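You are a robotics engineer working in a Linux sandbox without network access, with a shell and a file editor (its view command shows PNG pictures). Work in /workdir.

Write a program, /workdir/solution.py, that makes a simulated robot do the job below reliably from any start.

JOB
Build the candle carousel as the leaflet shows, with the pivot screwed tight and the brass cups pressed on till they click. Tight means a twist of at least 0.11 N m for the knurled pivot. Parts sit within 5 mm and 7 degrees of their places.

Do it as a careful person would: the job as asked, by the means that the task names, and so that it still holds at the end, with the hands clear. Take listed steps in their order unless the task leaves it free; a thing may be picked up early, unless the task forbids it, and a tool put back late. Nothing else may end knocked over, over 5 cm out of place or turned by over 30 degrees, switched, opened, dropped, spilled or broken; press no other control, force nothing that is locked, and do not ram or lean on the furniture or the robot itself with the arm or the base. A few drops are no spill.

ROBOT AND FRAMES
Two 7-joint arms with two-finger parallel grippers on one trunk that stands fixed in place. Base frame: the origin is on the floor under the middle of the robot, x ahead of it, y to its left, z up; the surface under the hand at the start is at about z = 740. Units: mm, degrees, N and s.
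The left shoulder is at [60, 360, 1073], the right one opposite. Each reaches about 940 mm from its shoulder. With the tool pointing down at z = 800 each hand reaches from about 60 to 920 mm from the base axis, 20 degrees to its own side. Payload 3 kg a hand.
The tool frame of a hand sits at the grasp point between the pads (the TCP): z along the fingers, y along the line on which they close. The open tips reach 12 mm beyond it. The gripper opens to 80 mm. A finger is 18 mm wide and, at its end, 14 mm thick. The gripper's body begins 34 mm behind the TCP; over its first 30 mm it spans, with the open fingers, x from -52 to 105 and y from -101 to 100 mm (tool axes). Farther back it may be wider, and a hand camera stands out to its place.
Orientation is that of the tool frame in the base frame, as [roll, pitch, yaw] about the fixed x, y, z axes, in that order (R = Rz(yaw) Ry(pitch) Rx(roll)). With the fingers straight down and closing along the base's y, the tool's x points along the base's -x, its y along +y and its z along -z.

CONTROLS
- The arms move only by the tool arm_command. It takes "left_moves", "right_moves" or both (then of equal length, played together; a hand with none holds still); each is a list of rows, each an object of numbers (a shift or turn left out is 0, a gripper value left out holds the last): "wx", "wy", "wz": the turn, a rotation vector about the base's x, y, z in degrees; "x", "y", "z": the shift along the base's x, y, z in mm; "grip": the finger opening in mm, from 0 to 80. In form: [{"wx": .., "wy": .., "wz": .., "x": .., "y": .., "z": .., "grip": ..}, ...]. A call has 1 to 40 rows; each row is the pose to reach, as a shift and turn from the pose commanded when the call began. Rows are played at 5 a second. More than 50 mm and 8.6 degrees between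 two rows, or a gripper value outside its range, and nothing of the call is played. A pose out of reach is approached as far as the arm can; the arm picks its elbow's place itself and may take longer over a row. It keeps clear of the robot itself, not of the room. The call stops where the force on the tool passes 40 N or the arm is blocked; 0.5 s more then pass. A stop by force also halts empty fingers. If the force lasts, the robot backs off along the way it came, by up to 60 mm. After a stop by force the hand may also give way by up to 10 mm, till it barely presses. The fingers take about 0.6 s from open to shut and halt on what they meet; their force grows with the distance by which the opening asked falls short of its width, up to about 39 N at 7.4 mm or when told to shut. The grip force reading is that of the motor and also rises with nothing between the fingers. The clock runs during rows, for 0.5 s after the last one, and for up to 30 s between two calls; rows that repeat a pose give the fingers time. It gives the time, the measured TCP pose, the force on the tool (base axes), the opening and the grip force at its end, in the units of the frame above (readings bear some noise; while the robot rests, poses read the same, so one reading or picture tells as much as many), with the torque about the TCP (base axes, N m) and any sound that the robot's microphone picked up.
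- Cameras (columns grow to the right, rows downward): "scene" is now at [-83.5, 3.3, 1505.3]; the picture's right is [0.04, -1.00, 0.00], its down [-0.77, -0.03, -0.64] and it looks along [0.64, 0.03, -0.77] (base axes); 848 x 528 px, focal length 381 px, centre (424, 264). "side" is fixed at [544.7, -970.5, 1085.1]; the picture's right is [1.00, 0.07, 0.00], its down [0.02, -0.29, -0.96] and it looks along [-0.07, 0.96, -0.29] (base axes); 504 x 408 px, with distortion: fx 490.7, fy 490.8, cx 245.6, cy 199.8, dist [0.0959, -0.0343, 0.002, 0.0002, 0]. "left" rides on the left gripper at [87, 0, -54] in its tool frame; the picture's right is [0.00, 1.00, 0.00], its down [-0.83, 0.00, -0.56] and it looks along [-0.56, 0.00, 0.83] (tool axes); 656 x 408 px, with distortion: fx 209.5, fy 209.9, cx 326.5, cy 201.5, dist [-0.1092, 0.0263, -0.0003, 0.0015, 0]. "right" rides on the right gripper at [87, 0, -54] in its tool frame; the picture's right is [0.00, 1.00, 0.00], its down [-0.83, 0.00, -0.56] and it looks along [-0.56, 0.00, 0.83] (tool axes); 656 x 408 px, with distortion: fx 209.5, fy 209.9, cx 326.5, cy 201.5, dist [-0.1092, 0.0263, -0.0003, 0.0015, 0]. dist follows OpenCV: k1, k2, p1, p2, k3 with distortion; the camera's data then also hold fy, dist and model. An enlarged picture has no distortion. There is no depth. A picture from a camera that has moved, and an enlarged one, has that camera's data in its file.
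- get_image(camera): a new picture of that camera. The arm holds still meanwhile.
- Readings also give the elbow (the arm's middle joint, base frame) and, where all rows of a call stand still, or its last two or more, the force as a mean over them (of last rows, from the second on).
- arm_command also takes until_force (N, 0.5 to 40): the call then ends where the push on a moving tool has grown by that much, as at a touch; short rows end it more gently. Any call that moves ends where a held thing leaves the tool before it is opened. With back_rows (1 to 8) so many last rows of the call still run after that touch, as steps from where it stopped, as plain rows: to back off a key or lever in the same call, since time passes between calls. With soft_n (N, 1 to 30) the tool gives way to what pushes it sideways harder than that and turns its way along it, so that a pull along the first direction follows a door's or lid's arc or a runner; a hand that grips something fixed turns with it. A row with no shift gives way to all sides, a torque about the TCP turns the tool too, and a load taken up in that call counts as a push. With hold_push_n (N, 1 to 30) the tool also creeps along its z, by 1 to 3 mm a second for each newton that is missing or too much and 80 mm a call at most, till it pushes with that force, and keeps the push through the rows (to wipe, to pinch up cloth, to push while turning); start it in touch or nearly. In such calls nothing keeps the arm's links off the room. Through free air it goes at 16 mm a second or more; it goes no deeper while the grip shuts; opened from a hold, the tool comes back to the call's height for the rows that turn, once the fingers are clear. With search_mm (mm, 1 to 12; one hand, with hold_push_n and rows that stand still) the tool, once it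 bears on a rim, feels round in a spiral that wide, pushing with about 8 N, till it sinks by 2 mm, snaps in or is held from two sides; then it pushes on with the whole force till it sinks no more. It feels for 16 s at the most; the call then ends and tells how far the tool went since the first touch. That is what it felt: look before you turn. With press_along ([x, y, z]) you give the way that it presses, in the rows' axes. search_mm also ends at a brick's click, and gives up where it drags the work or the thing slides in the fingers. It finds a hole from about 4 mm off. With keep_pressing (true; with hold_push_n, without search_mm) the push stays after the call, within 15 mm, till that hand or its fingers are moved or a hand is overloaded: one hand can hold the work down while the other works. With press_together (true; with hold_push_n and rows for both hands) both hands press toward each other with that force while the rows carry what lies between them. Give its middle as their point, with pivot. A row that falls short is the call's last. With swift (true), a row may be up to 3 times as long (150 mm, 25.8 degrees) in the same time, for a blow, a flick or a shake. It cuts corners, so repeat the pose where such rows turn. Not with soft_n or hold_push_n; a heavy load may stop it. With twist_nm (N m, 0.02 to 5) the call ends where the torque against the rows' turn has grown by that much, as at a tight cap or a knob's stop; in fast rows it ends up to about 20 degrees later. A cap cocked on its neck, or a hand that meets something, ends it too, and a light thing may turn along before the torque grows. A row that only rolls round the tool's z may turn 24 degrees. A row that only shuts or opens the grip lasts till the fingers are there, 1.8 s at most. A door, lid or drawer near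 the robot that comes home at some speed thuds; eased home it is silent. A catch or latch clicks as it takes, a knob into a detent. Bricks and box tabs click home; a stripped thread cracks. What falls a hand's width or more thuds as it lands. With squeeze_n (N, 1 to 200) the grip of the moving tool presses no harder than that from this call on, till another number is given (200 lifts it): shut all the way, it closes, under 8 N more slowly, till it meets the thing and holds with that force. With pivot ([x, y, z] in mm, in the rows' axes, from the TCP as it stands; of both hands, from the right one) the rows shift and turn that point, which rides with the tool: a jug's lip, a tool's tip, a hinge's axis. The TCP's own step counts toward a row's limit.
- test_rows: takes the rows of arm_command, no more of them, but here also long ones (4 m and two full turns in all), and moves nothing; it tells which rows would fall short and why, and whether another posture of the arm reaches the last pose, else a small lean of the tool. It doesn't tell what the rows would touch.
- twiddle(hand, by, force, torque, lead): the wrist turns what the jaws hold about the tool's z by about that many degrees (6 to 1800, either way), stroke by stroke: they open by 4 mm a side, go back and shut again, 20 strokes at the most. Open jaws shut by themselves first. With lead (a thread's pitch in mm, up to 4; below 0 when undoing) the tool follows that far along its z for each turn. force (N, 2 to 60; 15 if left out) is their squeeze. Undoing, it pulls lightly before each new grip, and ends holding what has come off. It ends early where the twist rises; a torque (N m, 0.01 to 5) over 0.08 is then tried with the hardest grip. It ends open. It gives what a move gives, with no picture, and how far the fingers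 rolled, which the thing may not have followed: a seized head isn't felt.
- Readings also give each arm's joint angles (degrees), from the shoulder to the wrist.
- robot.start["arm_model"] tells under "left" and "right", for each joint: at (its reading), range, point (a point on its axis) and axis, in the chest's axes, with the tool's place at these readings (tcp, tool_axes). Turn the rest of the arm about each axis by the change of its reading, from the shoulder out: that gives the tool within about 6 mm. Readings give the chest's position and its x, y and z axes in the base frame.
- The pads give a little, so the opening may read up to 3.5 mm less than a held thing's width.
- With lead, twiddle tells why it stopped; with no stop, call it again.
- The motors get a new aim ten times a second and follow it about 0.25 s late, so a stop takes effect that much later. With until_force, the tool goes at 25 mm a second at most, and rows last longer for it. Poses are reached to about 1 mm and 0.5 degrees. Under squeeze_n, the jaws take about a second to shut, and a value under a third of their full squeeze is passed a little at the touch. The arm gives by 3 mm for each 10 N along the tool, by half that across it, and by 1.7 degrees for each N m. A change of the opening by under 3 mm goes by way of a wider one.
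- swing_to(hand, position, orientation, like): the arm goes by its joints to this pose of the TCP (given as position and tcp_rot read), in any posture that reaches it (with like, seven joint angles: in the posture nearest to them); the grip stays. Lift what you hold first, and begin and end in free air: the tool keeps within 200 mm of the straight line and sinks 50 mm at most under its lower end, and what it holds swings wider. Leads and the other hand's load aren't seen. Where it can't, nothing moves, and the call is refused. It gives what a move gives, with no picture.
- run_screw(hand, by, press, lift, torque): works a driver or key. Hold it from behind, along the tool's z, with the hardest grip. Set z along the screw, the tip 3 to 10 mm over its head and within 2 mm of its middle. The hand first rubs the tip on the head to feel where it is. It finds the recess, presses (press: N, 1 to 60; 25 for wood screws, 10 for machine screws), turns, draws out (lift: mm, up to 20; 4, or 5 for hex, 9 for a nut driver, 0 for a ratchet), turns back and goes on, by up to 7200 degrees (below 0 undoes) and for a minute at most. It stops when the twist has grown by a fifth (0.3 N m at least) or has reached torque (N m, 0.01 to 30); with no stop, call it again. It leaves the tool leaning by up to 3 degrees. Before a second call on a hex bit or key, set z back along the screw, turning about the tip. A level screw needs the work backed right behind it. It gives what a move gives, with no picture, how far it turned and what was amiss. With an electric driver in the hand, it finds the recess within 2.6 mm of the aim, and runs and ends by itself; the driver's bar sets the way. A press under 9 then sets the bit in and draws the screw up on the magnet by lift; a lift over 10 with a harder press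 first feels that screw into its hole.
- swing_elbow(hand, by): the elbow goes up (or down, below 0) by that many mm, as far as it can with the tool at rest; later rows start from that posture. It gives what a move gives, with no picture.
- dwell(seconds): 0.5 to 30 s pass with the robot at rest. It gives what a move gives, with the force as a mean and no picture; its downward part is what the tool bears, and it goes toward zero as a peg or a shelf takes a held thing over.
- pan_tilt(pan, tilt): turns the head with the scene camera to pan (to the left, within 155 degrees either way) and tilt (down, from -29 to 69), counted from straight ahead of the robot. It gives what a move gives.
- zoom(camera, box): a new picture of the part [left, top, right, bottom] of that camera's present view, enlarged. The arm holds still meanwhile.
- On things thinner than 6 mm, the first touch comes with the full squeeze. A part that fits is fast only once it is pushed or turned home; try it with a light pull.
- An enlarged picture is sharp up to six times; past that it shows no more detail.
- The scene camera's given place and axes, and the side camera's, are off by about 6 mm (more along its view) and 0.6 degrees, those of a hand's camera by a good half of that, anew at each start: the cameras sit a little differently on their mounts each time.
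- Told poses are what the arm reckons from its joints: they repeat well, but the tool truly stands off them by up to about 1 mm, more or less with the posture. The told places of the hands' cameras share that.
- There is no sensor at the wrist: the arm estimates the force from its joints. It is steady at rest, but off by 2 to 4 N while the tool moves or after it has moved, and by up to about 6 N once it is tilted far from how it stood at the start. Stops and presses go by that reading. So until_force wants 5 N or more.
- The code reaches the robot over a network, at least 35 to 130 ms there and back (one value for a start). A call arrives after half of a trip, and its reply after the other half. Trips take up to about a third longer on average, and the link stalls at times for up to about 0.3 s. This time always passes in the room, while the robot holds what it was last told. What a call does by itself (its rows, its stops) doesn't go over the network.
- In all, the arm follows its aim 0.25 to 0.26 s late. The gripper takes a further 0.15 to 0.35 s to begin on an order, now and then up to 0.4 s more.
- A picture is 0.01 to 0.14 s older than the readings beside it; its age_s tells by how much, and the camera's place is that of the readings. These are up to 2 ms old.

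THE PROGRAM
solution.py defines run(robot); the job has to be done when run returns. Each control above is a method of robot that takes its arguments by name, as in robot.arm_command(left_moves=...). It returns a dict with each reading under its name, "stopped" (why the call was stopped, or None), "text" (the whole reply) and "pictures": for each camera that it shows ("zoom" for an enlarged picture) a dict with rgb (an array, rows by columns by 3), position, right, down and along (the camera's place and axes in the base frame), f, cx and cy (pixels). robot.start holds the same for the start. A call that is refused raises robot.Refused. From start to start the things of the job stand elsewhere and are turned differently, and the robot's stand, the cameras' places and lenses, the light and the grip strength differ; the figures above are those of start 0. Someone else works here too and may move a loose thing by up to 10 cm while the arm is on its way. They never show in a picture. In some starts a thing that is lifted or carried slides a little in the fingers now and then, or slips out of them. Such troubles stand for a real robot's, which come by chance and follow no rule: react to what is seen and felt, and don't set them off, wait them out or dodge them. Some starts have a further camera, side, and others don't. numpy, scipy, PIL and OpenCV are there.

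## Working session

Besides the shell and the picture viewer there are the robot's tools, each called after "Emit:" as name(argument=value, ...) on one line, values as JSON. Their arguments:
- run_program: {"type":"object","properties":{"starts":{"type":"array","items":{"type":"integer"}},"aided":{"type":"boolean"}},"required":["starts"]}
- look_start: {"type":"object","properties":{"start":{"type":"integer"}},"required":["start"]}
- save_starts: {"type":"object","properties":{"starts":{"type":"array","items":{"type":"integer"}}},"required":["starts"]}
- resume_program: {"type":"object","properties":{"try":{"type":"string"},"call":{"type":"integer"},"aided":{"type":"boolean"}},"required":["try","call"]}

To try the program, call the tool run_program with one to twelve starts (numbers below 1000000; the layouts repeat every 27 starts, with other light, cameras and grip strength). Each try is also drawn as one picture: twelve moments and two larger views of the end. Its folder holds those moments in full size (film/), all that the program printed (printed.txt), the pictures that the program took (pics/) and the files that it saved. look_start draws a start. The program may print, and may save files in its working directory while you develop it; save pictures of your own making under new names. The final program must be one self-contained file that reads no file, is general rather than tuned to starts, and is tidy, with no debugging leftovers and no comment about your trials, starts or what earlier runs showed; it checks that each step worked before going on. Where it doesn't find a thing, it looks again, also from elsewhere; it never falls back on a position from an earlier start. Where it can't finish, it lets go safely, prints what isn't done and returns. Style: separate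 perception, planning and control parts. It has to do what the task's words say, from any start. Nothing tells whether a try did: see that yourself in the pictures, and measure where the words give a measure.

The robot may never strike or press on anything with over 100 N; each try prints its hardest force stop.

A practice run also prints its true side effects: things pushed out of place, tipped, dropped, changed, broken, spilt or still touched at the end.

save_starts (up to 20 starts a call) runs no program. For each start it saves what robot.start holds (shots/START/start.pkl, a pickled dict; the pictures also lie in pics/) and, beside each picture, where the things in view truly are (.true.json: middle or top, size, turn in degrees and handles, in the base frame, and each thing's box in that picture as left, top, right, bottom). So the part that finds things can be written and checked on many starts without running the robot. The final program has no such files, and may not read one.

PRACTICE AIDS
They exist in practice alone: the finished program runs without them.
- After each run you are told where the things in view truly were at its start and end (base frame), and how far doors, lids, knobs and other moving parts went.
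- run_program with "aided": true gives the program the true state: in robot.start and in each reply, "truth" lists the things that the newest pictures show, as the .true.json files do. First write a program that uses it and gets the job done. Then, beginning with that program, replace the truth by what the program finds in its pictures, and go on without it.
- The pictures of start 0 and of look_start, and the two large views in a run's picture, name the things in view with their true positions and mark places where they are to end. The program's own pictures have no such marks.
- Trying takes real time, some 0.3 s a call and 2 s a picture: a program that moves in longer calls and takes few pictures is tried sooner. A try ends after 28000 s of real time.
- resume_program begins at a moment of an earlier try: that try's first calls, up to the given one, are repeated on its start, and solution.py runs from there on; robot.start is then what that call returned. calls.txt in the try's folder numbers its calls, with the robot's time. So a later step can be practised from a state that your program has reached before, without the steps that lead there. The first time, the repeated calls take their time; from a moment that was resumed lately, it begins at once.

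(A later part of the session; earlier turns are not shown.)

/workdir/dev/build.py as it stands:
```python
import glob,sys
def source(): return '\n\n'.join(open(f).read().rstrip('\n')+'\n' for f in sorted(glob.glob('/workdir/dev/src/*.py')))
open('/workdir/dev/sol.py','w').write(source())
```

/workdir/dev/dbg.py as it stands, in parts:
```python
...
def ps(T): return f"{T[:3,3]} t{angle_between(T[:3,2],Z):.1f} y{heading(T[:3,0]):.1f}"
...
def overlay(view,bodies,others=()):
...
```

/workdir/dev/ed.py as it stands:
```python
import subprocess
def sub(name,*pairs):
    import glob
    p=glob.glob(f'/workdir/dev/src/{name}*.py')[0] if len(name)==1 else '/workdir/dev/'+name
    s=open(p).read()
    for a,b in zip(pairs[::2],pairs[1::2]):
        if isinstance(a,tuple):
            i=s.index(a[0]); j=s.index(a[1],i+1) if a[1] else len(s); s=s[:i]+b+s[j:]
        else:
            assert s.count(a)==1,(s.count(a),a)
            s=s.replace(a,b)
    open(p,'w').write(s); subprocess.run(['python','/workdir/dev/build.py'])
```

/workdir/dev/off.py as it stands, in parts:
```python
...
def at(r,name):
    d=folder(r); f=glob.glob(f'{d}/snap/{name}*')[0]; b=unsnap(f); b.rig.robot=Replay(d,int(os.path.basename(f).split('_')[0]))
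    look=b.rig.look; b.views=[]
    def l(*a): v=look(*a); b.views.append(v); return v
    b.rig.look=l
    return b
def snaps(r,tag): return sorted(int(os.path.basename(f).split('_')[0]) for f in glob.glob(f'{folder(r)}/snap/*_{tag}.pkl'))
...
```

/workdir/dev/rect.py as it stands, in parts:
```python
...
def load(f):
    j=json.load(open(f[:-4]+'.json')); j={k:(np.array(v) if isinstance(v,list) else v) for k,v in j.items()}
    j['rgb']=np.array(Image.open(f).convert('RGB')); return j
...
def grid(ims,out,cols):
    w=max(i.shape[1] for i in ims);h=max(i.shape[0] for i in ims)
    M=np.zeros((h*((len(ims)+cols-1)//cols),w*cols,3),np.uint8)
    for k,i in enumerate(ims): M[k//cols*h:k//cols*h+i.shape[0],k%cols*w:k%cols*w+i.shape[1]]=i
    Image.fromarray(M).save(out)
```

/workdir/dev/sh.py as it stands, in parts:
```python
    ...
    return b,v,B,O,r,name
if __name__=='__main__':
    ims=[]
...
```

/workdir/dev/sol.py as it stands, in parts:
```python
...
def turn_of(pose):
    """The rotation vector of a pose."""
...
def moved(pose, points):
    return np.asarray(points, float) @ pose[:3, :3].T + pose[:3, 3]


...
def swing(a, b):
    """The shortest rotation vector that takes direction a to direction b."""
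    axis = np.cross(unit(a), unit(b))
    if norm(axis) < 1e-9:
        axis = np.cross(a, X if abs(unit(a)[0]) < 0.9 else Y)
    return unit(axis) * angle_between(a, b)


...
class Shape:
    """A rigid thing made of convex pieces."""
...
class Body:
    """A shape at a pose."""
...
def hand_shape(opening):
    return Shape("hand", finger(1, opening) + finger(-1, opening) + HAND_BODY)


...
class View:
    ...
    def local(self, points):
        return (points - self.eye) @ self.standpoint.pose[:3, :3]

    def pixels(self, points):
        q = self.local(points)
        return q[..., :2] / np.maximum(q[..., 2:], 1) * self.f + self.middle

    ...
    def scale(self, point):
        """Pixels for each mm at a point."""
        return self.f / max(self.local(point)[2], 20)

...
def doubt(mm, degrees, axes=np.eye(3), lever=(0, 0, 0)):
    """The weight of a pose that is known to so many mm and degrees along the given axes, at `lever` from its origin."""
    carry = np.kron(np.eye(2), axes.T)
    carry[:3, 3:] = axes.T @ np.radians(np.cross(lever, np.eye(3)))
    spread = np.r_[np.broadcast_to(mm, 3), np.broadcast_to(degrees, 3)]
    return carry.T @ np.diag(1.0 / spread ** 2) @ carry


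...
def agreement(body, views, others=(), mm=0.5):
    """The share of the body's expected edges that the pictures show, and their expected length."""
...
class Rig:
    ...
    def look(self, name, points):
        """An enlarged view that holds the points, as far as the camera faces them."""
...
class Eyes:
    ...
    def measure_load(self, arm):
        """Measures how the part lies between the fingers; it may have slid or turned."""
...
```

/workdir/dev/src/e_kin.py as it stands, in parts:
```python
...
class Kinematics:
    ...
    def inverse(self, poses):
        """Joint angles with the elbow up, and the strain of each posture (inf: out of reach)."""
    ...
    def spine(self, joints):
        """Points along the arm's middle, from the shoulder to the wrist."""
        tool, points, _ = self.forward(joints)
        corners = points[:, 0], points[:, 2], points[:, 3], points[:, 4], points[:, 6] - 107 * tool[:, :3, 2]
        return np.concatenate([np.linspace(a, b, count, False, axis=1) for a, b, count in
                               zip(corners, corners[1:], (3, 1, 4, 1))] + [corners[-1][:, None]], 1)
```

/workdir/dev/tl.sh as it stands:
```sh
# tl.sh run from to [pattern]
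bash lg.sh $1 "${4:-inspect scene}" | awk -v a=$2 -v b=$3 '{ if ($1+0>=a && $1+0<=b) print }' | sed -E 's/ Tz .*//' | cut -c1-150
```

```bash
cd /workdir/dev; cat lg.sh; bash tl.sh 022_start11 30 330 "inspect scene" | cut -c1-190 | head -70
```

```text
# lg.sh run [grep -v pattern]
for d in /workdir/runs/$1*; do echo "== $d"; sed -E 's/ c[0-9]+ / /; s/  */ /g; s/\[ /[/g; s/\. / /g; s/ ?\.?\]/]/g' $d/log.txt | grep -vE "${2:-inspect scene}" | cut -c1-190; done
113s #50 study pivot [587.7 430.8 750.2] [96.7 9.8 179.7] 0.79 moved [2.6 1.8] ([588.0, 430.0, 748.0], 155.0, 99)
113s #50 plan pivot 1 left cost 6.2 pick [588 443 757] lean13 yaw-91 0.3 put [575 -62 818] lean84 yaw-165 3.5 
122s #55 load pivot w4.8 0.90 d [-0 -0.4 0.3] [1.3 -2.4 -0.3]
126s #56 !! left ['stopped in row 1 (left hand): the arm was blocked (forearm on something outside); the commanded pose is now the measured one'] [587
126s #56 >> trying again: the left arm stopped: stopped in row 1 (left hand): the arm was blocked (forearm on something outside); the commanded pose i
126s #57 load pivot w4.8 0.89 d [-0.3 -0.1 -0.1] [0 0.1 0]
129s #58 !! left ['stopped in row 1 (left hand): the arm was blocked; the commanded pose is now the measured one'] [591.1 429.4 806.8] [-39.7 29.3 28.
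129s #58 >> trying again: the left arm stopped: stopped in row 1 (left hand): the arm was blocked; the commanded pose is now the measured one
129s #59 load pivot w4.8 0.83 d [0.1 -0.3 0.1] [0.2 -0 -0.1]
131s #60 !! left ['stopped in row 1 (left hand): the arm was blocked (forearm on something outside); the commanded pose is now the measured one'] [590
131s #60 >> trying again: the left arm stopped: stopped in row 1 (left hand): the arm was blocked (forearm on something outside); the commanded pose i
131s #61 load pivot w4.8 0.91 d [0.2 0.3 0.3] [-0.2 0.1 0]
141s #66 lower 2.4/1 0.6/1 -1.4/0 False
145s #70 study pivot [431.5 60.3 757.6] [-112.3 -65.9 18.5] 0.94 moved [1.5 4.3] ([432.0, 60.0, 757.0], 154.0, 99)
145s #70 plan pivot 1 left cost 5.2 pick [432 74 763] lean21 yaw-92 1.1 put [577 -66 819] lean78 yaw-135 1.8 
148s #73 study pivot [431.3 60.5 756.7] [-112.3 -63.4 18.2] 0.78 moved [2.4 2.5] ([432.0, 60.0, 757.0], 154.0, 99)
148s #73 plan pivot 1 left cost 5.1 pick [431 65 764] lean28 yaw-92 1.3 put [579 -67 810] lean72 yaw-120 1.7 
155s #78 load pivot w5.0 0.79 d [0.2 0.1 0.5] [-0 0.6 -0.9]
161s #80 load pivot w5.0 0.83 d [0.8 -2 3.9] [3.8 2.7 -0.1]
161s #81 holder base [582.1 -59.3 767.8] t0.0 y-0.0 0.96/423
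163s #83 load pivot w5.0 0.80 d [-0.1 -0.1 -0.1] [0.1 -0 0]
163s #84 holder base [582.2 -59.4 767.6] t0.0 y0.2 0.98/437
167s #88 lower 12.8/-1 12.6/4 12.6/-0 False
168s #90 load pivot w5.0 0.79 d [0.1 -0.1 0.1] [0 0 0.1]
168s #91 holder base [582.2 -59.4 767.6] t0.0 y0.0 0.96/437
173s #95 lower 12.6/-1 12.6/3 12.6/-0 False
174s #97 load pivot w5.0 0.80 d [-0.1 0 -0.1] [-0 0 0.1]
174s #98 holder base [582.3 -59.4 767.6] t0.1 y0.2 0.98/435
180s #103 lower 12.2/-1 11.0/2 10.9/6 10.8/0 False
181s #105 load pivot w5.0 0.81 d [0.1 0.1 0.1] [-0.1 -0 0.3]
181s #106 holder base [582.6 -59.5 767.6] t0.0 y0.2 0.97/431
186s #110 lower 12.7/-2 12.6/3 12.3/0 False
187s #112 load pivot w5.0 0.81 d [-0.2 0 -0.2] [0.1 0.1 -0.3]
187s #113 holder base [582.5 -59.5 767.4] t0.0 y0.1 0.98/438
191s #117 lower 12.9/-1 12.8/3 12.8/-0 False
193s #119 load pivot w5.0 0.77 d [0.1 -0.1 0] [0 -0.1 0.1]
193s #120 holder base [582.6 -59.7 767.5] t0.1 y0.2 0.97/436
197s #124 lower 12.6/1 12.5/5 12.6/1 False
199s #126 load pivot w5.0 0.79 d [-0.1 0 -0.1] [-0 0 0.1]
199s #127 holder base [582.5 -59.6 767.7] t0.0 y-0.0 0.98/433
204s #132 lower 12.6/-1 10.5/0 10.3/6 10.3/0 False
206s #134 load pivot w5.0 0.76 d [0 -0.1 0] [0 0 0]
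206s #135 holder base [582.3 -59.6 767.5] t0.0 y0.0 0.97/430
207s #137 load pivot w5.0 0.77 d [0.2 0 0.2] [-0 -0.1 0]
207s #138 holder base [582.5 -59.7 767.5] t0.0 y0.1 0.99/425
212s #142 lower 12.8/1 12.6/7 12.7/3 False
213s #143 >> trying again: the pivot doesn't go onto its seat
213s #144 load pivot w5.0 0.81 d [-0.1 0 -0.2] [-0 0.1 -0]
216s #146 load pivot w5.0 0.83 d [-0 0 -0] [-0 0 -0]
216s #147 holder base [582.7 -59.5 767.4] t0.1 y0.2 0.97/442
217s #149 load pivot w5.0 0.83 d [0 -0 -0.1] [0 -0.1 -0.1]
217s #150 holder base [582.5 -59.5 767.7] t0.0 y0.1 0.99/434
222s #154 lower 12.6/-1 12.5/4 12.5/0 False
223s #156 load pivot w5.0 0.82 d [0 -0.1 0] [0 0.1 0.1]
223s #157 holder base [582.5 -59.5 767.7] t0.0 y0.2 0.98/437
227s #161 lower 12.4/-0 12.4/4 12.4/2 False
229s #163 load pivot w5.0 0.83 d [0.1 0 0] [-0 -0.1 0]
229s #164 holder base [582.5 -59.5 767.7] t0.1 y0.3 0.98/433
234s #169 lower 12.7/-1 10.9/2 10.6/7 10.6/1 False
235s #171 load pivot w5.0 0.84 d [-0.1 0 -0.1] [-0 0.1 0.2]
235s #172 holder base [582.5 -59.7 767.6] t0.0 y0.1 0.99/430
240s #176 lower 12.5/-1 12.4/4 12.4/2 False
241s #178 load pivot w5.0 0.82 d [0.2 -0 0.1] [0 0 -0.3]
241s #179 holder base [582.5 -59.5 767.5] t0.1 y0.2 0.98/440
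246s #183 lower 12.9/-1 12.8/5 12.8/0 False
247s #185 load pivot w5.0 0.80 d [-0.1 -0 -0.2] [0 -0 0.2]
247s #186 holder base [582.6 -59.5 767.7] t0.0 y0.1 0.99/437
252s #190 lower 12.4/1 12.3/5 12.4/3 False
253s #192 load pivot w5.0 0.84 d [0.1 0 0.1] [-0 0 -0]
253s #193 holder base [582.7 -59.6 767.6] t0.1 y0.2 0.99/435
```

```bash
cd /workdir/dev; bash tl.sh 022_start11 254 420 "inspect scene|holder| load" | cut -c1-190 | head -50; grep -E "^(126|129|131)s.*!!" /workdir/runs/022_start11/log.txt | cut -c1-300; python sh.py 022_start11 80 81 99 103 105; 
```

```text
258s #198 lower 12.6/-0 10.9/2 10.7/8 10.7/1 False
266s #208 lower 13.0/-1 12.8/6 12.9/2 False
267s #209 >> trying again: the pivot doesn't go onto its seat
276s #220 lower 12.7/0 12.4/5 12.4/4 False
282s #227 lower 12.7/1 12.7/7 12.7/1 False
288s #234 lower 12.7/1 12.6/8 11.6/1 False
293s #241 lower 12.7/-1 12.5/6 12.5/2 False
299s #248 lower 12.5/-1 12.4/3 12.4/2 False
305s #255 lower 12.6/-1 12.5/4 12.5/-0 False
315s #266 lower 12.8/-2 10.5/1 7.1/-2 5.4/-1 4.0/2 4.0/8 4.0/3 False
318s #270 confirm pivot True [583.5 -60.4 806.6] ([584.0, -61.0, 810.0], 174.0, 0)
318s #270 >> a pivot is in place
409s #310 confirm pivot True [583.7 -61.8 806.7] ([584.0, -62.0, 806.0], -164.0, 0)
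420s #312 travel off [3.1 0.2] [27.2 57.5 14.5 65.4 -25.1 95.2 -14.9]
126s #56 c89   !! left ['stopped in row 1 (left hand): the arm was blocked (forearm on something outside); the commanded pose is now the measured one'] [587.9 440.9 802.3] [ -37.6   29.    25.6  127.7   -1.    29.3 -105.3] 4.8
129s #58 c90   !! left ['stopped in row 1 (left hand): the arm was blocked; the commanded pose is now the measured one'] [591.1 429.4 806.8] [ -39.7   29.3   28.8  127.8   -5.8   29.4 -101.4] 4.8
131s #60 c91   !! left ['stopped in row 1 (left hand): the arm was blocked (forearm on something outside); the commanded pose is now the measured one'] [590.6 426.9 807.2] [-40.7  29.5  30.  127.9  -7.8  29.5 -99.8] 4.8
```

View /workdir/v/a.png

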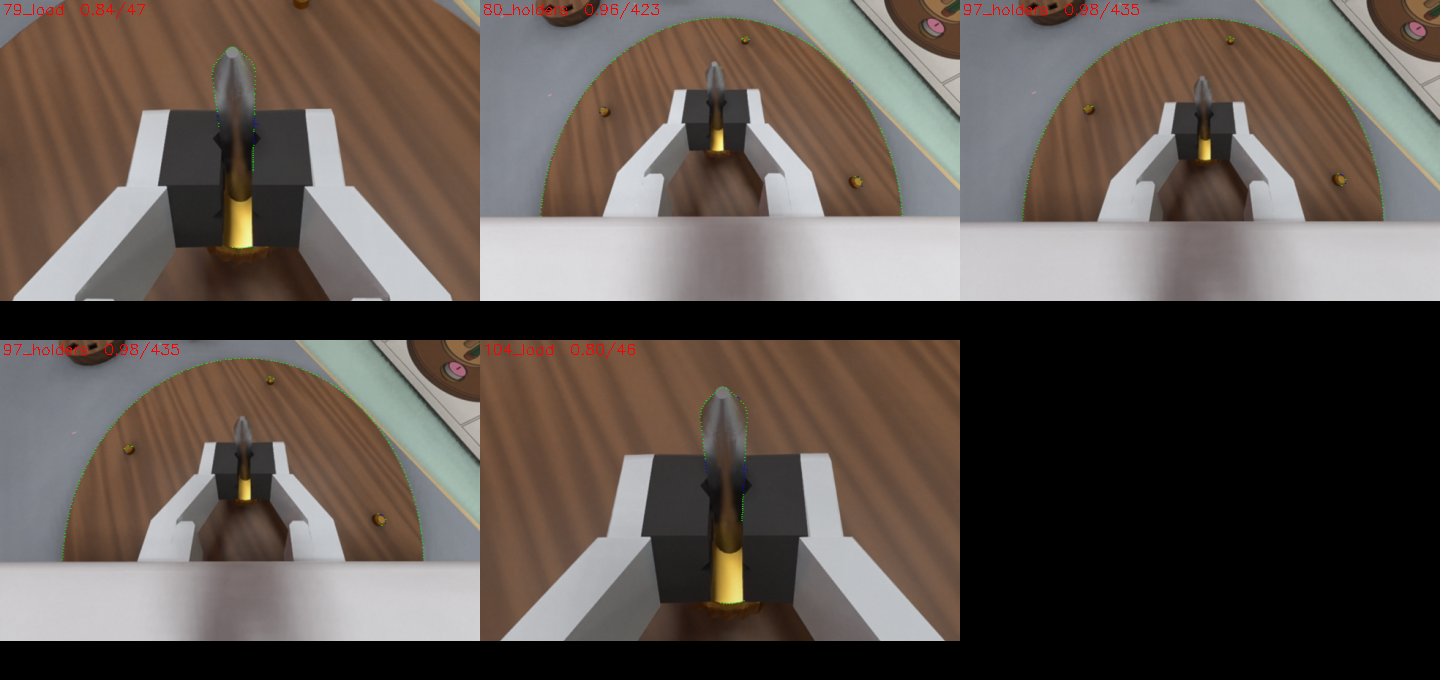

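```bash
cd /workdir/runs/022_start11; ls film; cat printed.txt | cut -c1-160; sed -n 50,60p calls.txt | cut -c1-200
```

```text
00_0s.png
01_38s.png
02_119s.png
03_172s.png
04_264s.png
05_368s.png
06_566s.png
07_781s.png
08_963s.png
09_1131s.png
10_1393s.png
11_1604s.png
126 trying again: the left arm stopped: stopped in row 1 (left hand): the arm was blocked (forearm on something outside); the commanded pose is now the me
129 trying again: the left arm stopped: stopped in row 1 (left hand): the arm was blocked; the commanded pose is now the measured one
131 trying again: the left arm stopped: stopped in row 1 (left hand): the arm was blocked (forearm on something outside); the commanded pose is now the me
213 trying again: the pivot doesn't go onto its seat
267 trying again: the pivot doesn't go onto its seat
437 the pivot is tight
630 trying again: the cup or its seat has moved
649 trying again: the cup or its seat has moved
1431 trying again: the vane or its seat has moved
1438 trying again: the vane or its seat has moved
1446 trying again: the vane or its seat has moved
1490 trying again: the vane or its seat has moved
1539 trying again: the vane or its seat has moved
1551 trying again: the vane or its seat has moved
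1604 the carousel is built
real 3106 cpu 334
50 113.0 s zoom
51 117.3 s arm_command
52 119.1 s arm_command
53 120.3 s arm_command
54 122.5 s arm_command
55 122.5 s zoom
56 126.2 s arm_command
57 126.2 s zoom
58 128.8 s arm_command
59 128.9 s zoom
60 131.2 s arm_command
```

View /workdir/runs/022_start11/film.png

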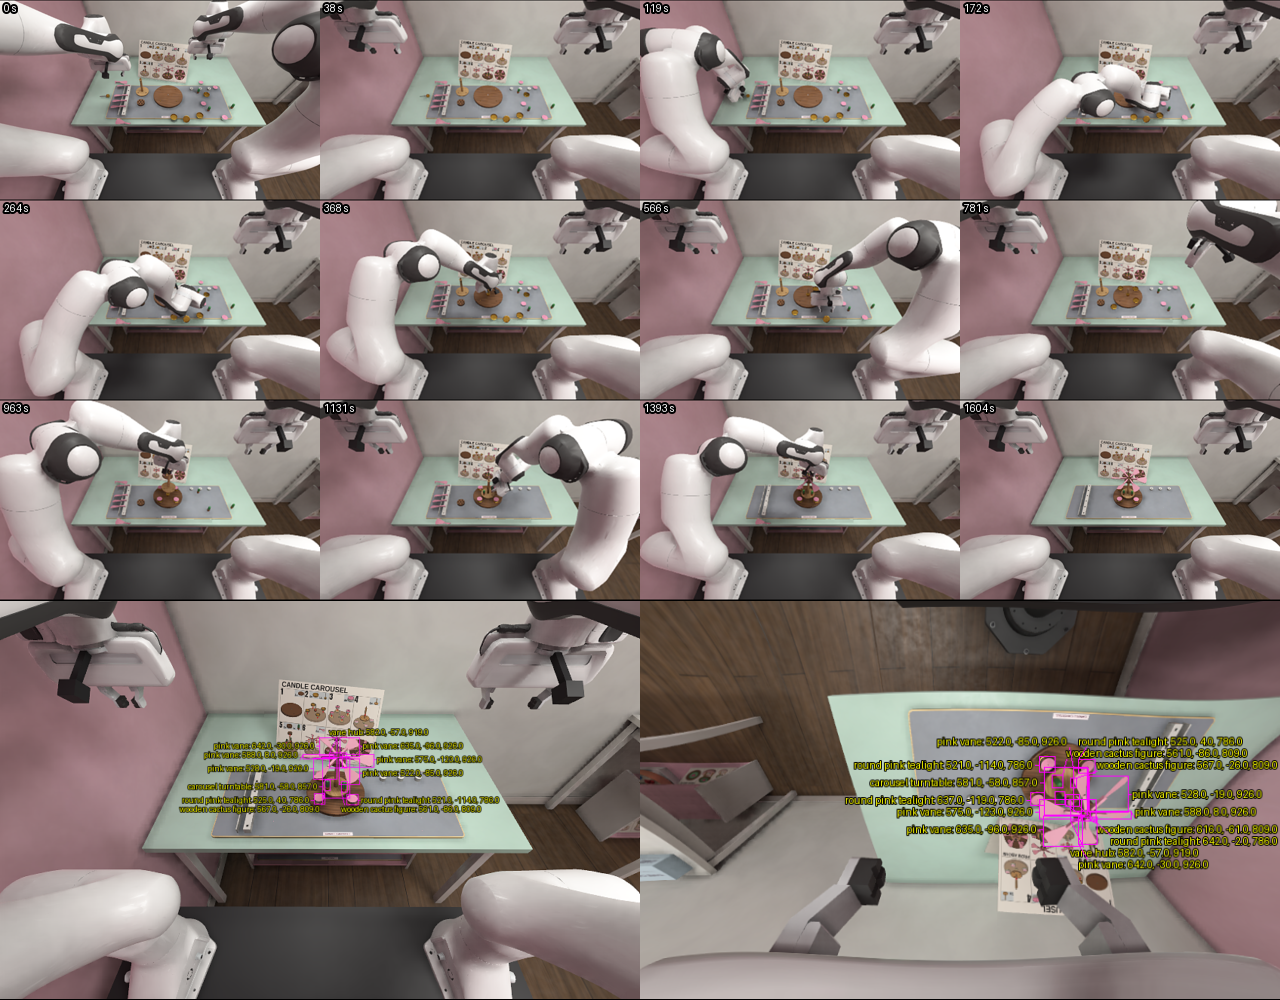

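```bash
cd /workdir/dev; cat jt.py; cat > t11.py <<'E'
from off import *
b=at('022_start11','55_'[:0]+'54_load')
arm=b.arms[0]; k=arm.kinematics
print('origin',ps(b.scene.origin), 'wall y',moved(b.scene.origin,(-300,650,0)))
for j in ([-37.6,29,25.6,127.7,-1,29.3,-105.3],[-40.7,29.5,30,127.9,-7.8,29.5,-99.8],arm.joints):
    print(k.spine(np.array([j]))[0][[3,4,5,8]].round().tolist())
print(b.rig.reading['left_elbow'],arm.joints, k.inverse([arm.pose])[0])
E
python t11.py
```

```text
from off import *
import sys
d=glob.glob('/workdir/runs/'+sys.argv[1])[0]
last={}
for f in sorted(glob.glob(d+'/snap/*.pkl'),key=lambda f:int(os.path.basename(f).split('_')[0])):
    b=unsnap(f)
    for a in b.arms:
        if a.side in last and abs(last[a.side]-a.joints).max()<15: continue
        last[a.side]=a.joints
        j,s=a.kinematics.inverse([a.pose])
        if abs(j[0]-a.joints).max()>float(sys.argv[2]): print(os.path.basename(f)[:-4],a.side[0],tp(a.pose),a.joints.round().astype(int),j[0].round().astype(int),s.round(1))
print(a.kinematics.low,a.kinematics.high)
origin [582.9 -60.3 767.2] t0.0 y-0.1 wall y [284.3 590.3 767.2]
[[181.0, 453.0, 1349.0], [255.0, 465.0, 1313.0], [317.0, 465.0, 1237.0], [504.0, 464.0, 1010.0]]
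[[178.0, 461.0, 1348.0], [252.0, 471.0, 1313.0], [315.0, 467.0, 1238.0], [506.0, 456.0, 1013.0]]
[[206.0, 342.0, 1352.0], [278.0, 358.0, 1316.0], [339.0, 377.0, 1241.0], [521.0, 435.0, 1017.0]]
[278.2, 357.1, 1316.1] [   7.    27.8  -17.1  125.6   36.4   35.6 -131.2] [[ -13.6   26.3    2.9  126.9   21.4   31.4 -121.2]]
```

```bash
cd /workdir/dev; bash tl.sh 022_start11 612 660 | cut -c1-150 | head -24; echo; bash tl.sh 022_start11 1410 1560 | cut -c1-150 | head -60
```

```text
618s #464 lower 7.2/-1 6.7/3 6.6/7 6.7/10 6.7/14 6.2/17 7.2/-2 False
620s #466 load cup w44.4 0.73 d [-0.4 -0 -0.2] [0 -1.1 -0]
620s #467 holder base [579.6 -61.8 767.1] t0.1 y-2.3 0.79/743
629s #475 lower 7.7/-2 6.9/3 6.8/6 6.7/10 6.8/14 6.3/18 7.2/-3 False
630s #477 load cup w44.4 0.66 d [-8.3 0.1 8.1] [0.1 0.5 0.1]
630s #478 holder base [579.7 -61.7 767.3] t0.1 y-2.3 0.78/777
630s #478 >> trying again: the cup or its seat has moved
630s #479 load cup w44.4 0.69 d [0 0 0] [-0 0 0]
635s #480 travel off [2.5 0.4] [-11 46 46.2 110.1 -14.4 46.9 -106]
635s #481 load cup w44.4 0.64 d [0.2 0.1 0.2] [-0 -0.1 -0.1]
635s #482 holder base [579.4 -61.8 766.8] t0.0 y-2.4 0.93/348
637s #484 load cup w44.4 0.69 d [-0.2 0 -0.2] [-0.2 0 0.1]
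637s #485 holder base [579.8 -62.2 767.2] t0.0 y-3.2 1.00/172
648s #495 lower 7.7/-1 4.3/-1 2.6/-0 1.4/3 1.1/6 -0.1/8 -0.5/9 -1.6/12 -0.6/-2 False
649s #497 load cup w44.2 0.59 d [-2.3 -0.9 -2.4] [1.6 -15.2 1.3]
649s #498 holder base [580.6 -62.8 767.4] t0.0 y-3.8 1.00/206
649s #498 >> trying again: the cup or its seat has moved
649s #499 load cup w44.2 0.51 d [0.1 0.1 0] [-0.1 0.1 0]
654s #500 travel off [2.7 0.2] [0.5 53.7 37.8 86.1 -29.4 57.8 -116]
654s #501 load cup w43.9 0.62 d [3 2 -3.2] [-4 -1 -2.1]
654s #502 holder base [579.9 -61.6 766.9] t0.0 y-2.6 0.91/843
656s #504 load cup w43.9 0.63 d [-0.5 0 -0.6] [-0 0 0]
656s #505 holder base [579.8 -61.5 767.3] t0.1 y-2.7 0.87/904

1413s #1050 study vane [361.2 241.1 747.8] [-39.3 6.7 75.2] 0.96 moved [0.2 0.8] ([360.0, 244.0, 747.0], 75.0, 41)
1413s #1050 plan vane 1 right cost 2.6 pick [349 220 761] lean28 yaw-103 1.5 put [576 -98 941] lean0 yaw84 0.9 
1420s #1055 load vane w7.0 0.85 d [-0.2 0.6 -0.5] [-1.1 0.8 0.6]
1428s #1057 load vane w7.0 0.95 d [2.7 0.9 -0.5] [0.1 0.1 -0.5]
1428s #1060 holder hub [580.2 -59 911.2] t0.4 y113.0 0.84/272 [-0.4 -0 127.8]
1431s #1062 load vane w7.0 0.97 d [0.2 -0.1 0.1] [0.2 -0.1 -0.2]
1431s #1065 holder hub [580.8 -58.8 910.8] t0.3 y-6.9 0.90/185 [-0.2 -0.2 127.7]
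1431s #1065 >> trying again: the vane or its seat has moved
1431s #1066 load vane w7.0 0.97 d [0 -0.1 -0] [0.1 0 0.1]
1438s #1068 load vane w7.0 0.84 d [-2.3 -0.5 0.3] [0.1 0.2 -0.3]
1438s #1071 holder hub [583.1 -58.4 911] t0.3 y113.2 0.85/195 [0.8 -0.5 127.8]
1438s #1071 >> trying again: the vane or its seat has moved
1438s #1072 load vane w7.0 0.92 d [0 -0.2 0] [-0.1 -0 0.2]
1446s #1074 load vane w7.0 0.95 d [2.1 0.7 0] [0.2 -0.1 0.4]
1446s #1077 holder hub [580.6 -58.7 910.7] t0.1 y-66.7 0.68/273 [-0.3 -0.3 127.7]
1446s #1077 >> trying again: the vane or its seat has moved
1446s #1078 load vane w7.0 0.98 d [0.1 0.2 -0] [0.1 -0 -0.1]
1462s #1082 lower 3.4/0 3.5/0 False
1466s #1086 study vane [434.1 87.8 755.5] [-28.1 10.2 179.2] 0.97 moved [0.5 1.1] ([433.0, 88.0, 755.0], 179.0, 30)
1466s #1086 plan vane 1 left cost 2.5 pick [456 85 770] lean11 yaw-0 1.6 put [585 -18 938] lean0 yaw-97 0.9 
1478s #1091 study vane [433 88.5 754.5] [-28.2 10.1 179.4] 0.98 moved [0.1 0.8] ([433.0, 88.0, 755.0], 179.0, 30)
1478s #1091 plan vane 1 left cost 1.9 pick [455 86 769] lean11 yaw-0 0.9 put [585 -18 938] lean0 yaw-97 1.0 
1485s #1096 load vane w7.0 0.96 d [0.3 -0.2 0] [-0.8 3.4 -0.2]
1490s #1098 load vane w7.0 0.90 d [0.5 -0.2 -0.3] [-0.1 -0.2 -0.1]
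1490s #1101 holder hub [581.1 -56.7 911.2] t0.1 y113.4 0.84/234 [0.4 -0.4 127.6]
1490s #1101 >> trying again: the vane or its seat has moved
1490s #1102 load vane w7.0 0.85 d [0 -0.2 -0.1] [-0 -0 0.1]
1502s #1107 lower 2.9/-0 0.7/0 -0.6/-0 False
1505s #1111 study vane [523 149.3 755.1] [-29.3 9.3 134.5] 0.98 moved [0.3 1.1] ([524.0, 149.0, 755.0], 134.0, 31)
1505s #1111 plan vane 1 right cost 3.6 pick [536 132 769] lean34 yaw134 2.2 put [576 -99 938] lean24 yaw-97 0.9 
1518s #1116 study vane [523 146.7 754.7] [-29.5 9.2 134.2] 0.92 moved [0.7 0.4] ([524.0, 149.0, 755.0], 134.0, 31)
1518s #1116 plan vane 1 right cost 3.0 pick [536 130 768] lean34 yaw133 1.5 put [576 -99 938] lean24 yaw-97 1.0 
1525s #1121 load vane w7.0 0.80 d [-0.9 2.6 3.9] [-0.1 -3 0.4]
1535s #1124 load vane w7.0 0.89 d [-2.1 -1 -0.6] [0.2 -1.3 0]
1535s #1127 holder hub [583 -60.2 911] t0.2 y113.4 0.89/502 [0.9 -0.5 128]
1539s #1129 load vane w7.0 0.94 d [-0.1 -0.2 -0.2] [-0 0.1 -0.1]
1539s #1132 holder hub [583 -60.5 911.1] t0.4 y-6.7 0.79/484 [-0.1 -0.3 128.1]
1539s #1132 >> trying again: the vane or its seat has moved
1539s #1133 load vane w7.0 0.90 d [0.1 -0 -0.1] [-0.1 0.1 -0.1]
1551s #1135 load vane w7.0 0.73 d [4 0.8 5.3] [3.6 3.3 0.7]
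1551s #1138 holder hub [580.6 -60.2 911] t0.1 y113.3 0.95/476 [-0.1 -0.3 128]
1551s #1138 >> trying again: the vane or its seat has moved
1551s #1139 load vane w7.0 0.77 d [-0.1 0.1 -0.1] [0 0 0]
```

```bash
cd /workdir/dev; bash tl.sh 022_start11 575 617 | cut -c1-150 | head -24; bash tl.sh 022_start11 657 690 | cut -c1-150 | head -10; python sh.py 022_start11 443 445 466 477 497 504
```

```text
585s #438 lower 3.6/-2 4.5/-2 False
588s #441 inspect right +cup[392 -215 759]t1 -cup[432 -208 776]
588s #442 plan cup 2 right cost 2.2 pick [393 -214 771] lean24 yaw-165 0.9 put [644 -4 787] lean24 yaw150 0.8 
593s #443 travel off [2.8 0.2] [-36.3 25.3 55.7 140.7 -24 52.4 -154.4]
593s #444 inspect right +cup[392 -215 758]t0 -cup[392 -215 759]
593s #445 study cup [392.1 -214.5 758.1] [0 0 -98.4] 0.67 moved [0.6 2.9] 
593s #445 plan cup 1 right cost 1.5 pick [393 -214 769] lean24 yaw-165 0.2 put [644 -3 787] lean24 yaw165 0.8 
602s #450 load cup w45.1 0.67 d [3.6 1.6 -1.7] [-1.6 2.2 -5.4]
607s #451 travel off [2.9 0.2] [-0.1 63.1 41.5 71.9 -18.4 73.6 -122.5]
607s #452 load cup w44.4 0.74 d [-0.1 0.5 0] [-0.4 -1.9 0.3]
607s #453 holder base [579.7 -61.8 767.4] t0.1 y-2.7 0.80/866
609s #455 load cup w44.4 0.73 d [0 0.3 -0.1] [-0 -0.3 0.2]
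609s #456 holder base [579.5 -62 767.3] t0.1 y-2.3 0.78/769
664s #512 !! right ['heard: snap'] [642.7 -2.3 786.5] [-0.1 55.7 36.9 89.2 -31.1 50 -115.5] 44.2
665s #513 lower 8.0/-2 4.6/1 3.8/5 3.6/6 3.3/10 -0.2/12* -0.6/-0 True
668s #516 holder base [580 -61.3 766.9] t0.0 y-2.5 0.91/1088
668s #517 confirm cup True [641.2 -5.2 775.8] 
668s #517 >> a cup is in place
668s #517 plan cup 1 right cost 9.7 pick [426 36 769] lean48 yaw106 1.3 put [435 -211 780] lean33 yaw131 6.5 ASIDE
675s #520 study cup [426.8 32.8 771.4] [-169.1 4.6 4.7] 0.78 moved [2.2 5.1] 
675s #520 plan cup 1 right cost 9.0 pick [426 38 775] lean49 yaw104 0.4 put [435 -211 780] lean33 yaw131 6.6 ASIDE
683s #525 load cup w45.1 0.76 d [-3.6 1 -2.8] [-4.9 24.5 2]
```

View /workdir/v/a.png

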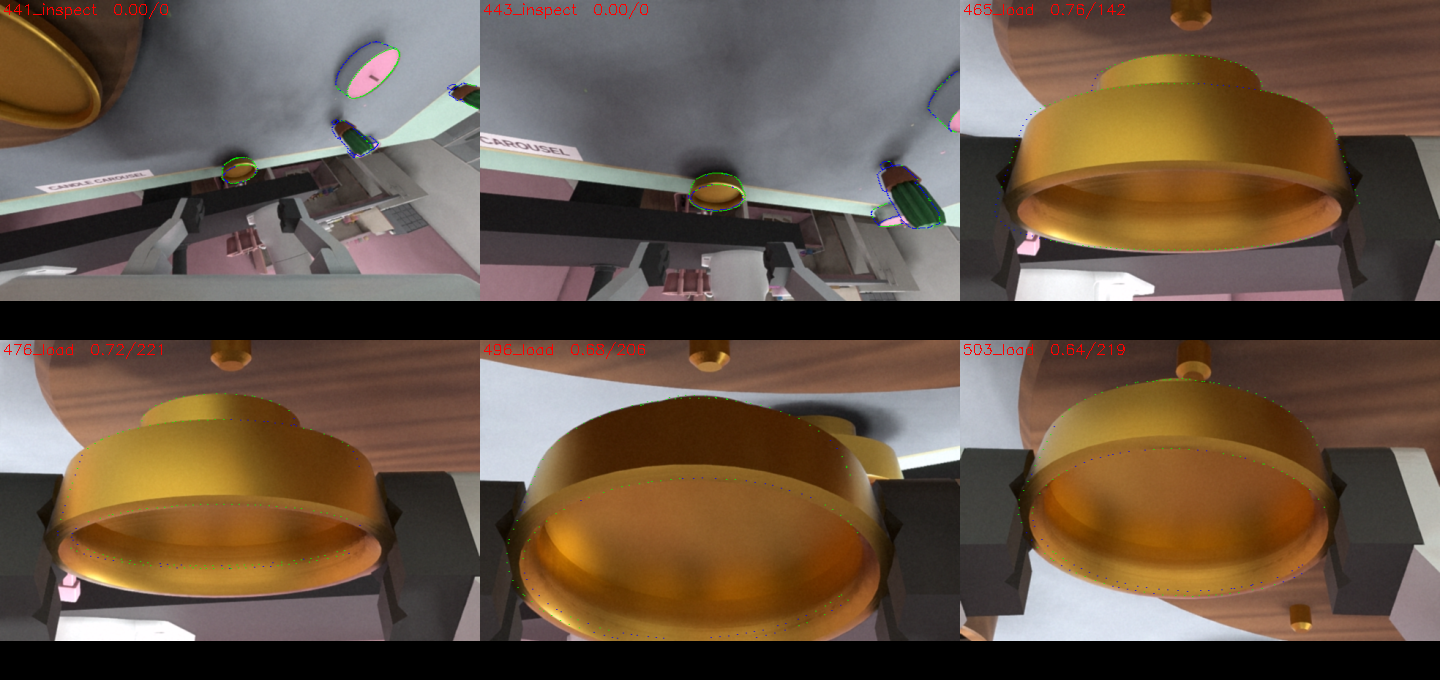

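```bash
cd /workdir/dev; cat > e1.py <<'E'
from ed import sub
sub('c',('    along = view.pixels(ends) - view.pixels(starts)','    points, pixels, edge = points[keep]'),'''    starts, ends = view.clipped(starts, ends)
    along = view.pixels(ends) - view.pixels(starts)
    lengths = norm(along, axis=1) + 1e-9
    run = np.cumsum(lengths)
    spacing = max(2.0, run[-1] / most)
    marks = np.arange(1, run[-1], spacing)
    edge = np.searchsorted(run, marks)
    points = ends[edge] + (starts[edge] - ends[edge]) * ((run[edge] - marks) / lengths[edge])[:, None]
''','''    points, pixels, edge = points[keep], pixels[keep], edge[keep]
    line = line[edge]
''','''    pixels, line = view.pixels(points), line[edge]
''','np.array(stuffs)[line][seen], spacing)','np.array(stuffs)[line][seen], spacing / view.scale(body.centre))',
'''    def colours(self, pixels):''','''    def clipped(self, starts, ends):
        """Cuts straight lines down to what lies within the picture; that may be a single point."""
        (left, top), (right, bottom) = (4 - self.middle) / self.f, (self.size - 5 - self.middle) / self.f
        walls = np.array([(1, 0, -left), (0, 1, -top), (-1, 0, right), (0, -1, bottom)]).T
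        a, b = self.local(starts) @ walls, self.local(ends) @ walls
        crossing = a / (a - b + 1e-12)
        first = np.where(a < 0, np.where(b < 0, 1, crossing), 0).max(1, keepdims=True)
        last = np.maximum(np.where(b < 0, np.where(a < 0, 0, crossing), 1).min(1, keepdims=True), first)
        return starts + first * (ends - starts), starts + last * (ends - starts)

    def colours(self, pixels):''')
E
python e1.py
cat > ld.py <<'E'
"""ld.py kind runs...: chain measure_load through each grasp"""
from off import *
import sys
def groups(run,kinds):
    g=[]
    for n in snaps(run,'load'):
        b=at(run,f'{n}_load'); arm=next(a for a in b.arms if a.load)
        if arm.load.shape.name not in kinds: continue
        if any(np.allclose(inverse(x.hold),arm.load.pose,atol=1e-6) for x in arm.load.shape.grasps) or not g:
            if g: yield g
            g=[]
        g.append((n,b,arm))
    if g: yield g
if __name__=='__main__':
  for run in sys.argv[2:] or ['020_start0','022_start11','022_start5','022_start15','022_start22']:
    for g in groups(run,sys.argv[1].split(',')):
        nom=pose=g[0][2].load.pose; out=[]; last=None; kind=g[0][2].load.shape
        for n,b,arm in g[:9]:
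            arm.load.pose=pose
            try: b.eyes.measure_load(arm)
            except KeyError: continue
            pose=arm.load.pose; sh=agreement(Body(kind,arm.pose@pose),b.views[-1:],(),.35)[0]
            d=pose[:3,3]-nom[:3,3]; r=turn_of(pose@inverse(nom)) if kind.repeat!=ROUND else swing(nom[:3,2],pose[:3,2])
            out.append(f"{sh:.2f}" if last is not None and norm(d-last)<.7 else f"#{n}:{sh:.2f}{d}{r.round().astype(int)}".replace('  ',' ').replace('[ ','[')); last=d
        h=inverse(nom); print(run[9:],kind.name,f"p{np.degrees(np.arctan2(h[2,0],-h[2,2])):.0f}",*out)
E
time python ld.py cup
```

```text
0 cup p0 #146:0.83[-0.2 0.4 -0.1][0 1 0] #148:0.61[-1.8 1.2 1.2][0 1 0] #151:0.68[-0.1 1.1 -0.3][0 2 0]
0 cup p0 #168:0.84[-0.2 -0.5 0.2][1 1 0] #170:0.84[-0.5 0.1 -0.1][1 1 0] 0.84
0 cup p0 #193:0.72[0.2 -0.3 0.7][0 1 0] #195:0.70[1.1 -1.2 -0.3][1 1 0] 0.67
0 cup p36 #218:0.99[-0.2 0.6 -0.4][0 0 0] #220:0.92[-3.  2.1 -1. ][-2 0 -1] 0.93
11 cup p150 #348:0.52[-5.3 0.3 10.1][2 -3 -1]
11 cup p0 #364:0.76[1.3 -0.4 0.8][2 -1 0] 0.75 0.77 #381:0.78[2.6 -1.1 0.4][3 7 0] 0.73
11 cup p24 #404:0.90[-0.5 0.2 0.4][0 1 0] 0.94 0.94
11 cup p-90 #433:0.75[2.6 0.1 -3.3][0 -1 -1]
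11 cup p-24 #449:0.69[3.5 1.7 -1.6][1 2 0] 0.77 0.75 0.74 #476:0.66[-5.1 2.5 6. ][0 -1 0] 0.68 0.64 0.71 #496:0.67[-5.  3.2 1.1][-2 -17  1]
11 cup p-120 #524:0.78[-3.6 1. -2.8][-1 25 -2]
11 cup p-120 #567:0.73[-1.6 0.2 -2.8][-3 23 -5]
11 cup p0 #586:0.66[0. -0.2 -0.1][0 1 0] 0.69 0.71
5 cup p0 #155:0.76[-0.3 0.3 -0. ][0 1 0] 0.67 0.71
5 cup p0 #179:0.68[0.3 2. -0.5][-1 0 0] #181:0.70[0.8 1. -0.1][-1 1 0] 0.70
5 cup p0 #203:0.70[0.4 0.1 0.6][0 1 0] #205:0.72[-0.2 0.3 -0. ][0 1 0] 0.68
5 cup p48 #228:0.93[6.2 -2.6 3.1][6 26 7] #230:0.71[2.1 0.1 4.5][5 21 6] #233:0.97[5.6 0.9 3.1][6 26 7] 0.98
15 cup p0 #287:0.72[1.8 0.5 -0.1][2 1 0] #289:0.68[1.4 1.1 -0.2][2 2 0] 0.72
15 cup p0 #316:0.68[1.1 1.6 0.5][0 0 0] #318:0.75[0.4 1.7 0.2][0 1 0] 0.78
15 cup p12 #340:0.90[0.4 0.9 0.3][0 0 0] 0.96 0.95
15 cup p-24 #365:0.84[0.2 -0.2 -0.1][0 1 0] #367:0.87[3.7 0.7 -1.1][1 1 0] 0.87 0.92 #376:0.85[4.3 0.4 -1.5][1 1 0] 0.85 0.89 0.91 0.91
22 cup p-12 #165:0.74[-0.6 -0.9 0. ][-1 1 0] #167:0.56[6.5 0.3 -1.5][-2 46 0] 0.56
22 cup p150 #188:0.47[2.2 0.4 -0.7][-1 -9 0]
22 cup p0 #213:0.71[-0.6 0.1 -0.5][0 0 0] 0.71 0.68
22 cup p0 #237:0.77[0.4 0.1 0.6][0 1 0] 0.74 0.71
22 cup p36 #262:0.91[-1.7 2.3 -3. ][-1 -10  0] #265:0.87[-1.4 -0.2 -3.5][2 -13  1] 0.88
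22 cup p-12 #292:0.64[0.3 -0.1 0.3][0 1 0] 0.63 0.66 0.65 0.63 0.62 0.59 0.60
real	0m35.426s
user	0m34.968s
sys	0m0.320s
```

```bash
cd /workdir/dev; cat > t12.py <<'E'
from off import *
import sys
ims=[]
for run,n,n0 in (('020_start0',148,146),('020_start0',220,218),('022_start22',292,292),('022_start15',367,365)):
    nom=next(a for a in at(run,f'{n0}_load').arms if a.load).load.pose
    b=at(run,f'{n}_load'); arm=next(a for a in b.arms if a.load); tool=arm.pose
    v=b.rig.look(arm.side,moved(tool@nom,CUP.points)); body=Body(CUP,tool@nom)
    fit([body],[v],3,[doubt((3,.003,3),(1,6,1),tool[:3,:3],moved(tool,PAD_MIDDLE*Z)-body.pose[:3,3])])
    print((inverse(tool)@body.pose)[:3,3]-nom[:3,3],agreement(body,[v],(),.35),arm.opening,v.scale(body.centre),b.rig.corrections[arm.side][:3,3])
    hand=Body(Shape('f',hand_shape(arm.opening).solids[:10]),tool); v2=copy.copy(v); v2.rgb=overlay(v,[body]); v2.screens=[]
    im=overlay(v2,[hand],[body]); o=np.zeros((408,656,3),np.uint8); o[:im.shape[0],:im.shape[1]]=im; ims.append(o)
grid(ims,'/workdir/v/a.png',2)
E
python t12.py
```

```text
[-1.8  0.7  1.4] (np.float64(0.3886712793127492), np.float64(237.6125782361377)) 43.9 7.908126798975274 [-2.5  5.4  2.1]Traceback (most recent call last):
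  File "/workdir/dev/t12.py", line 11, in <module>
    im=overlay(v2,[hand],[body]); o=np.zeros((408,656,3),np.uint8); o[:im.shape[0],:im.shape[1]]=im; ims.append(o)
                                                                    ~^^^^^^^^^^^^^^^^^^^^^^^^^^^
ValueError: could not broadcast input array from shape (412,656,3) into shape (408,656,3)
```

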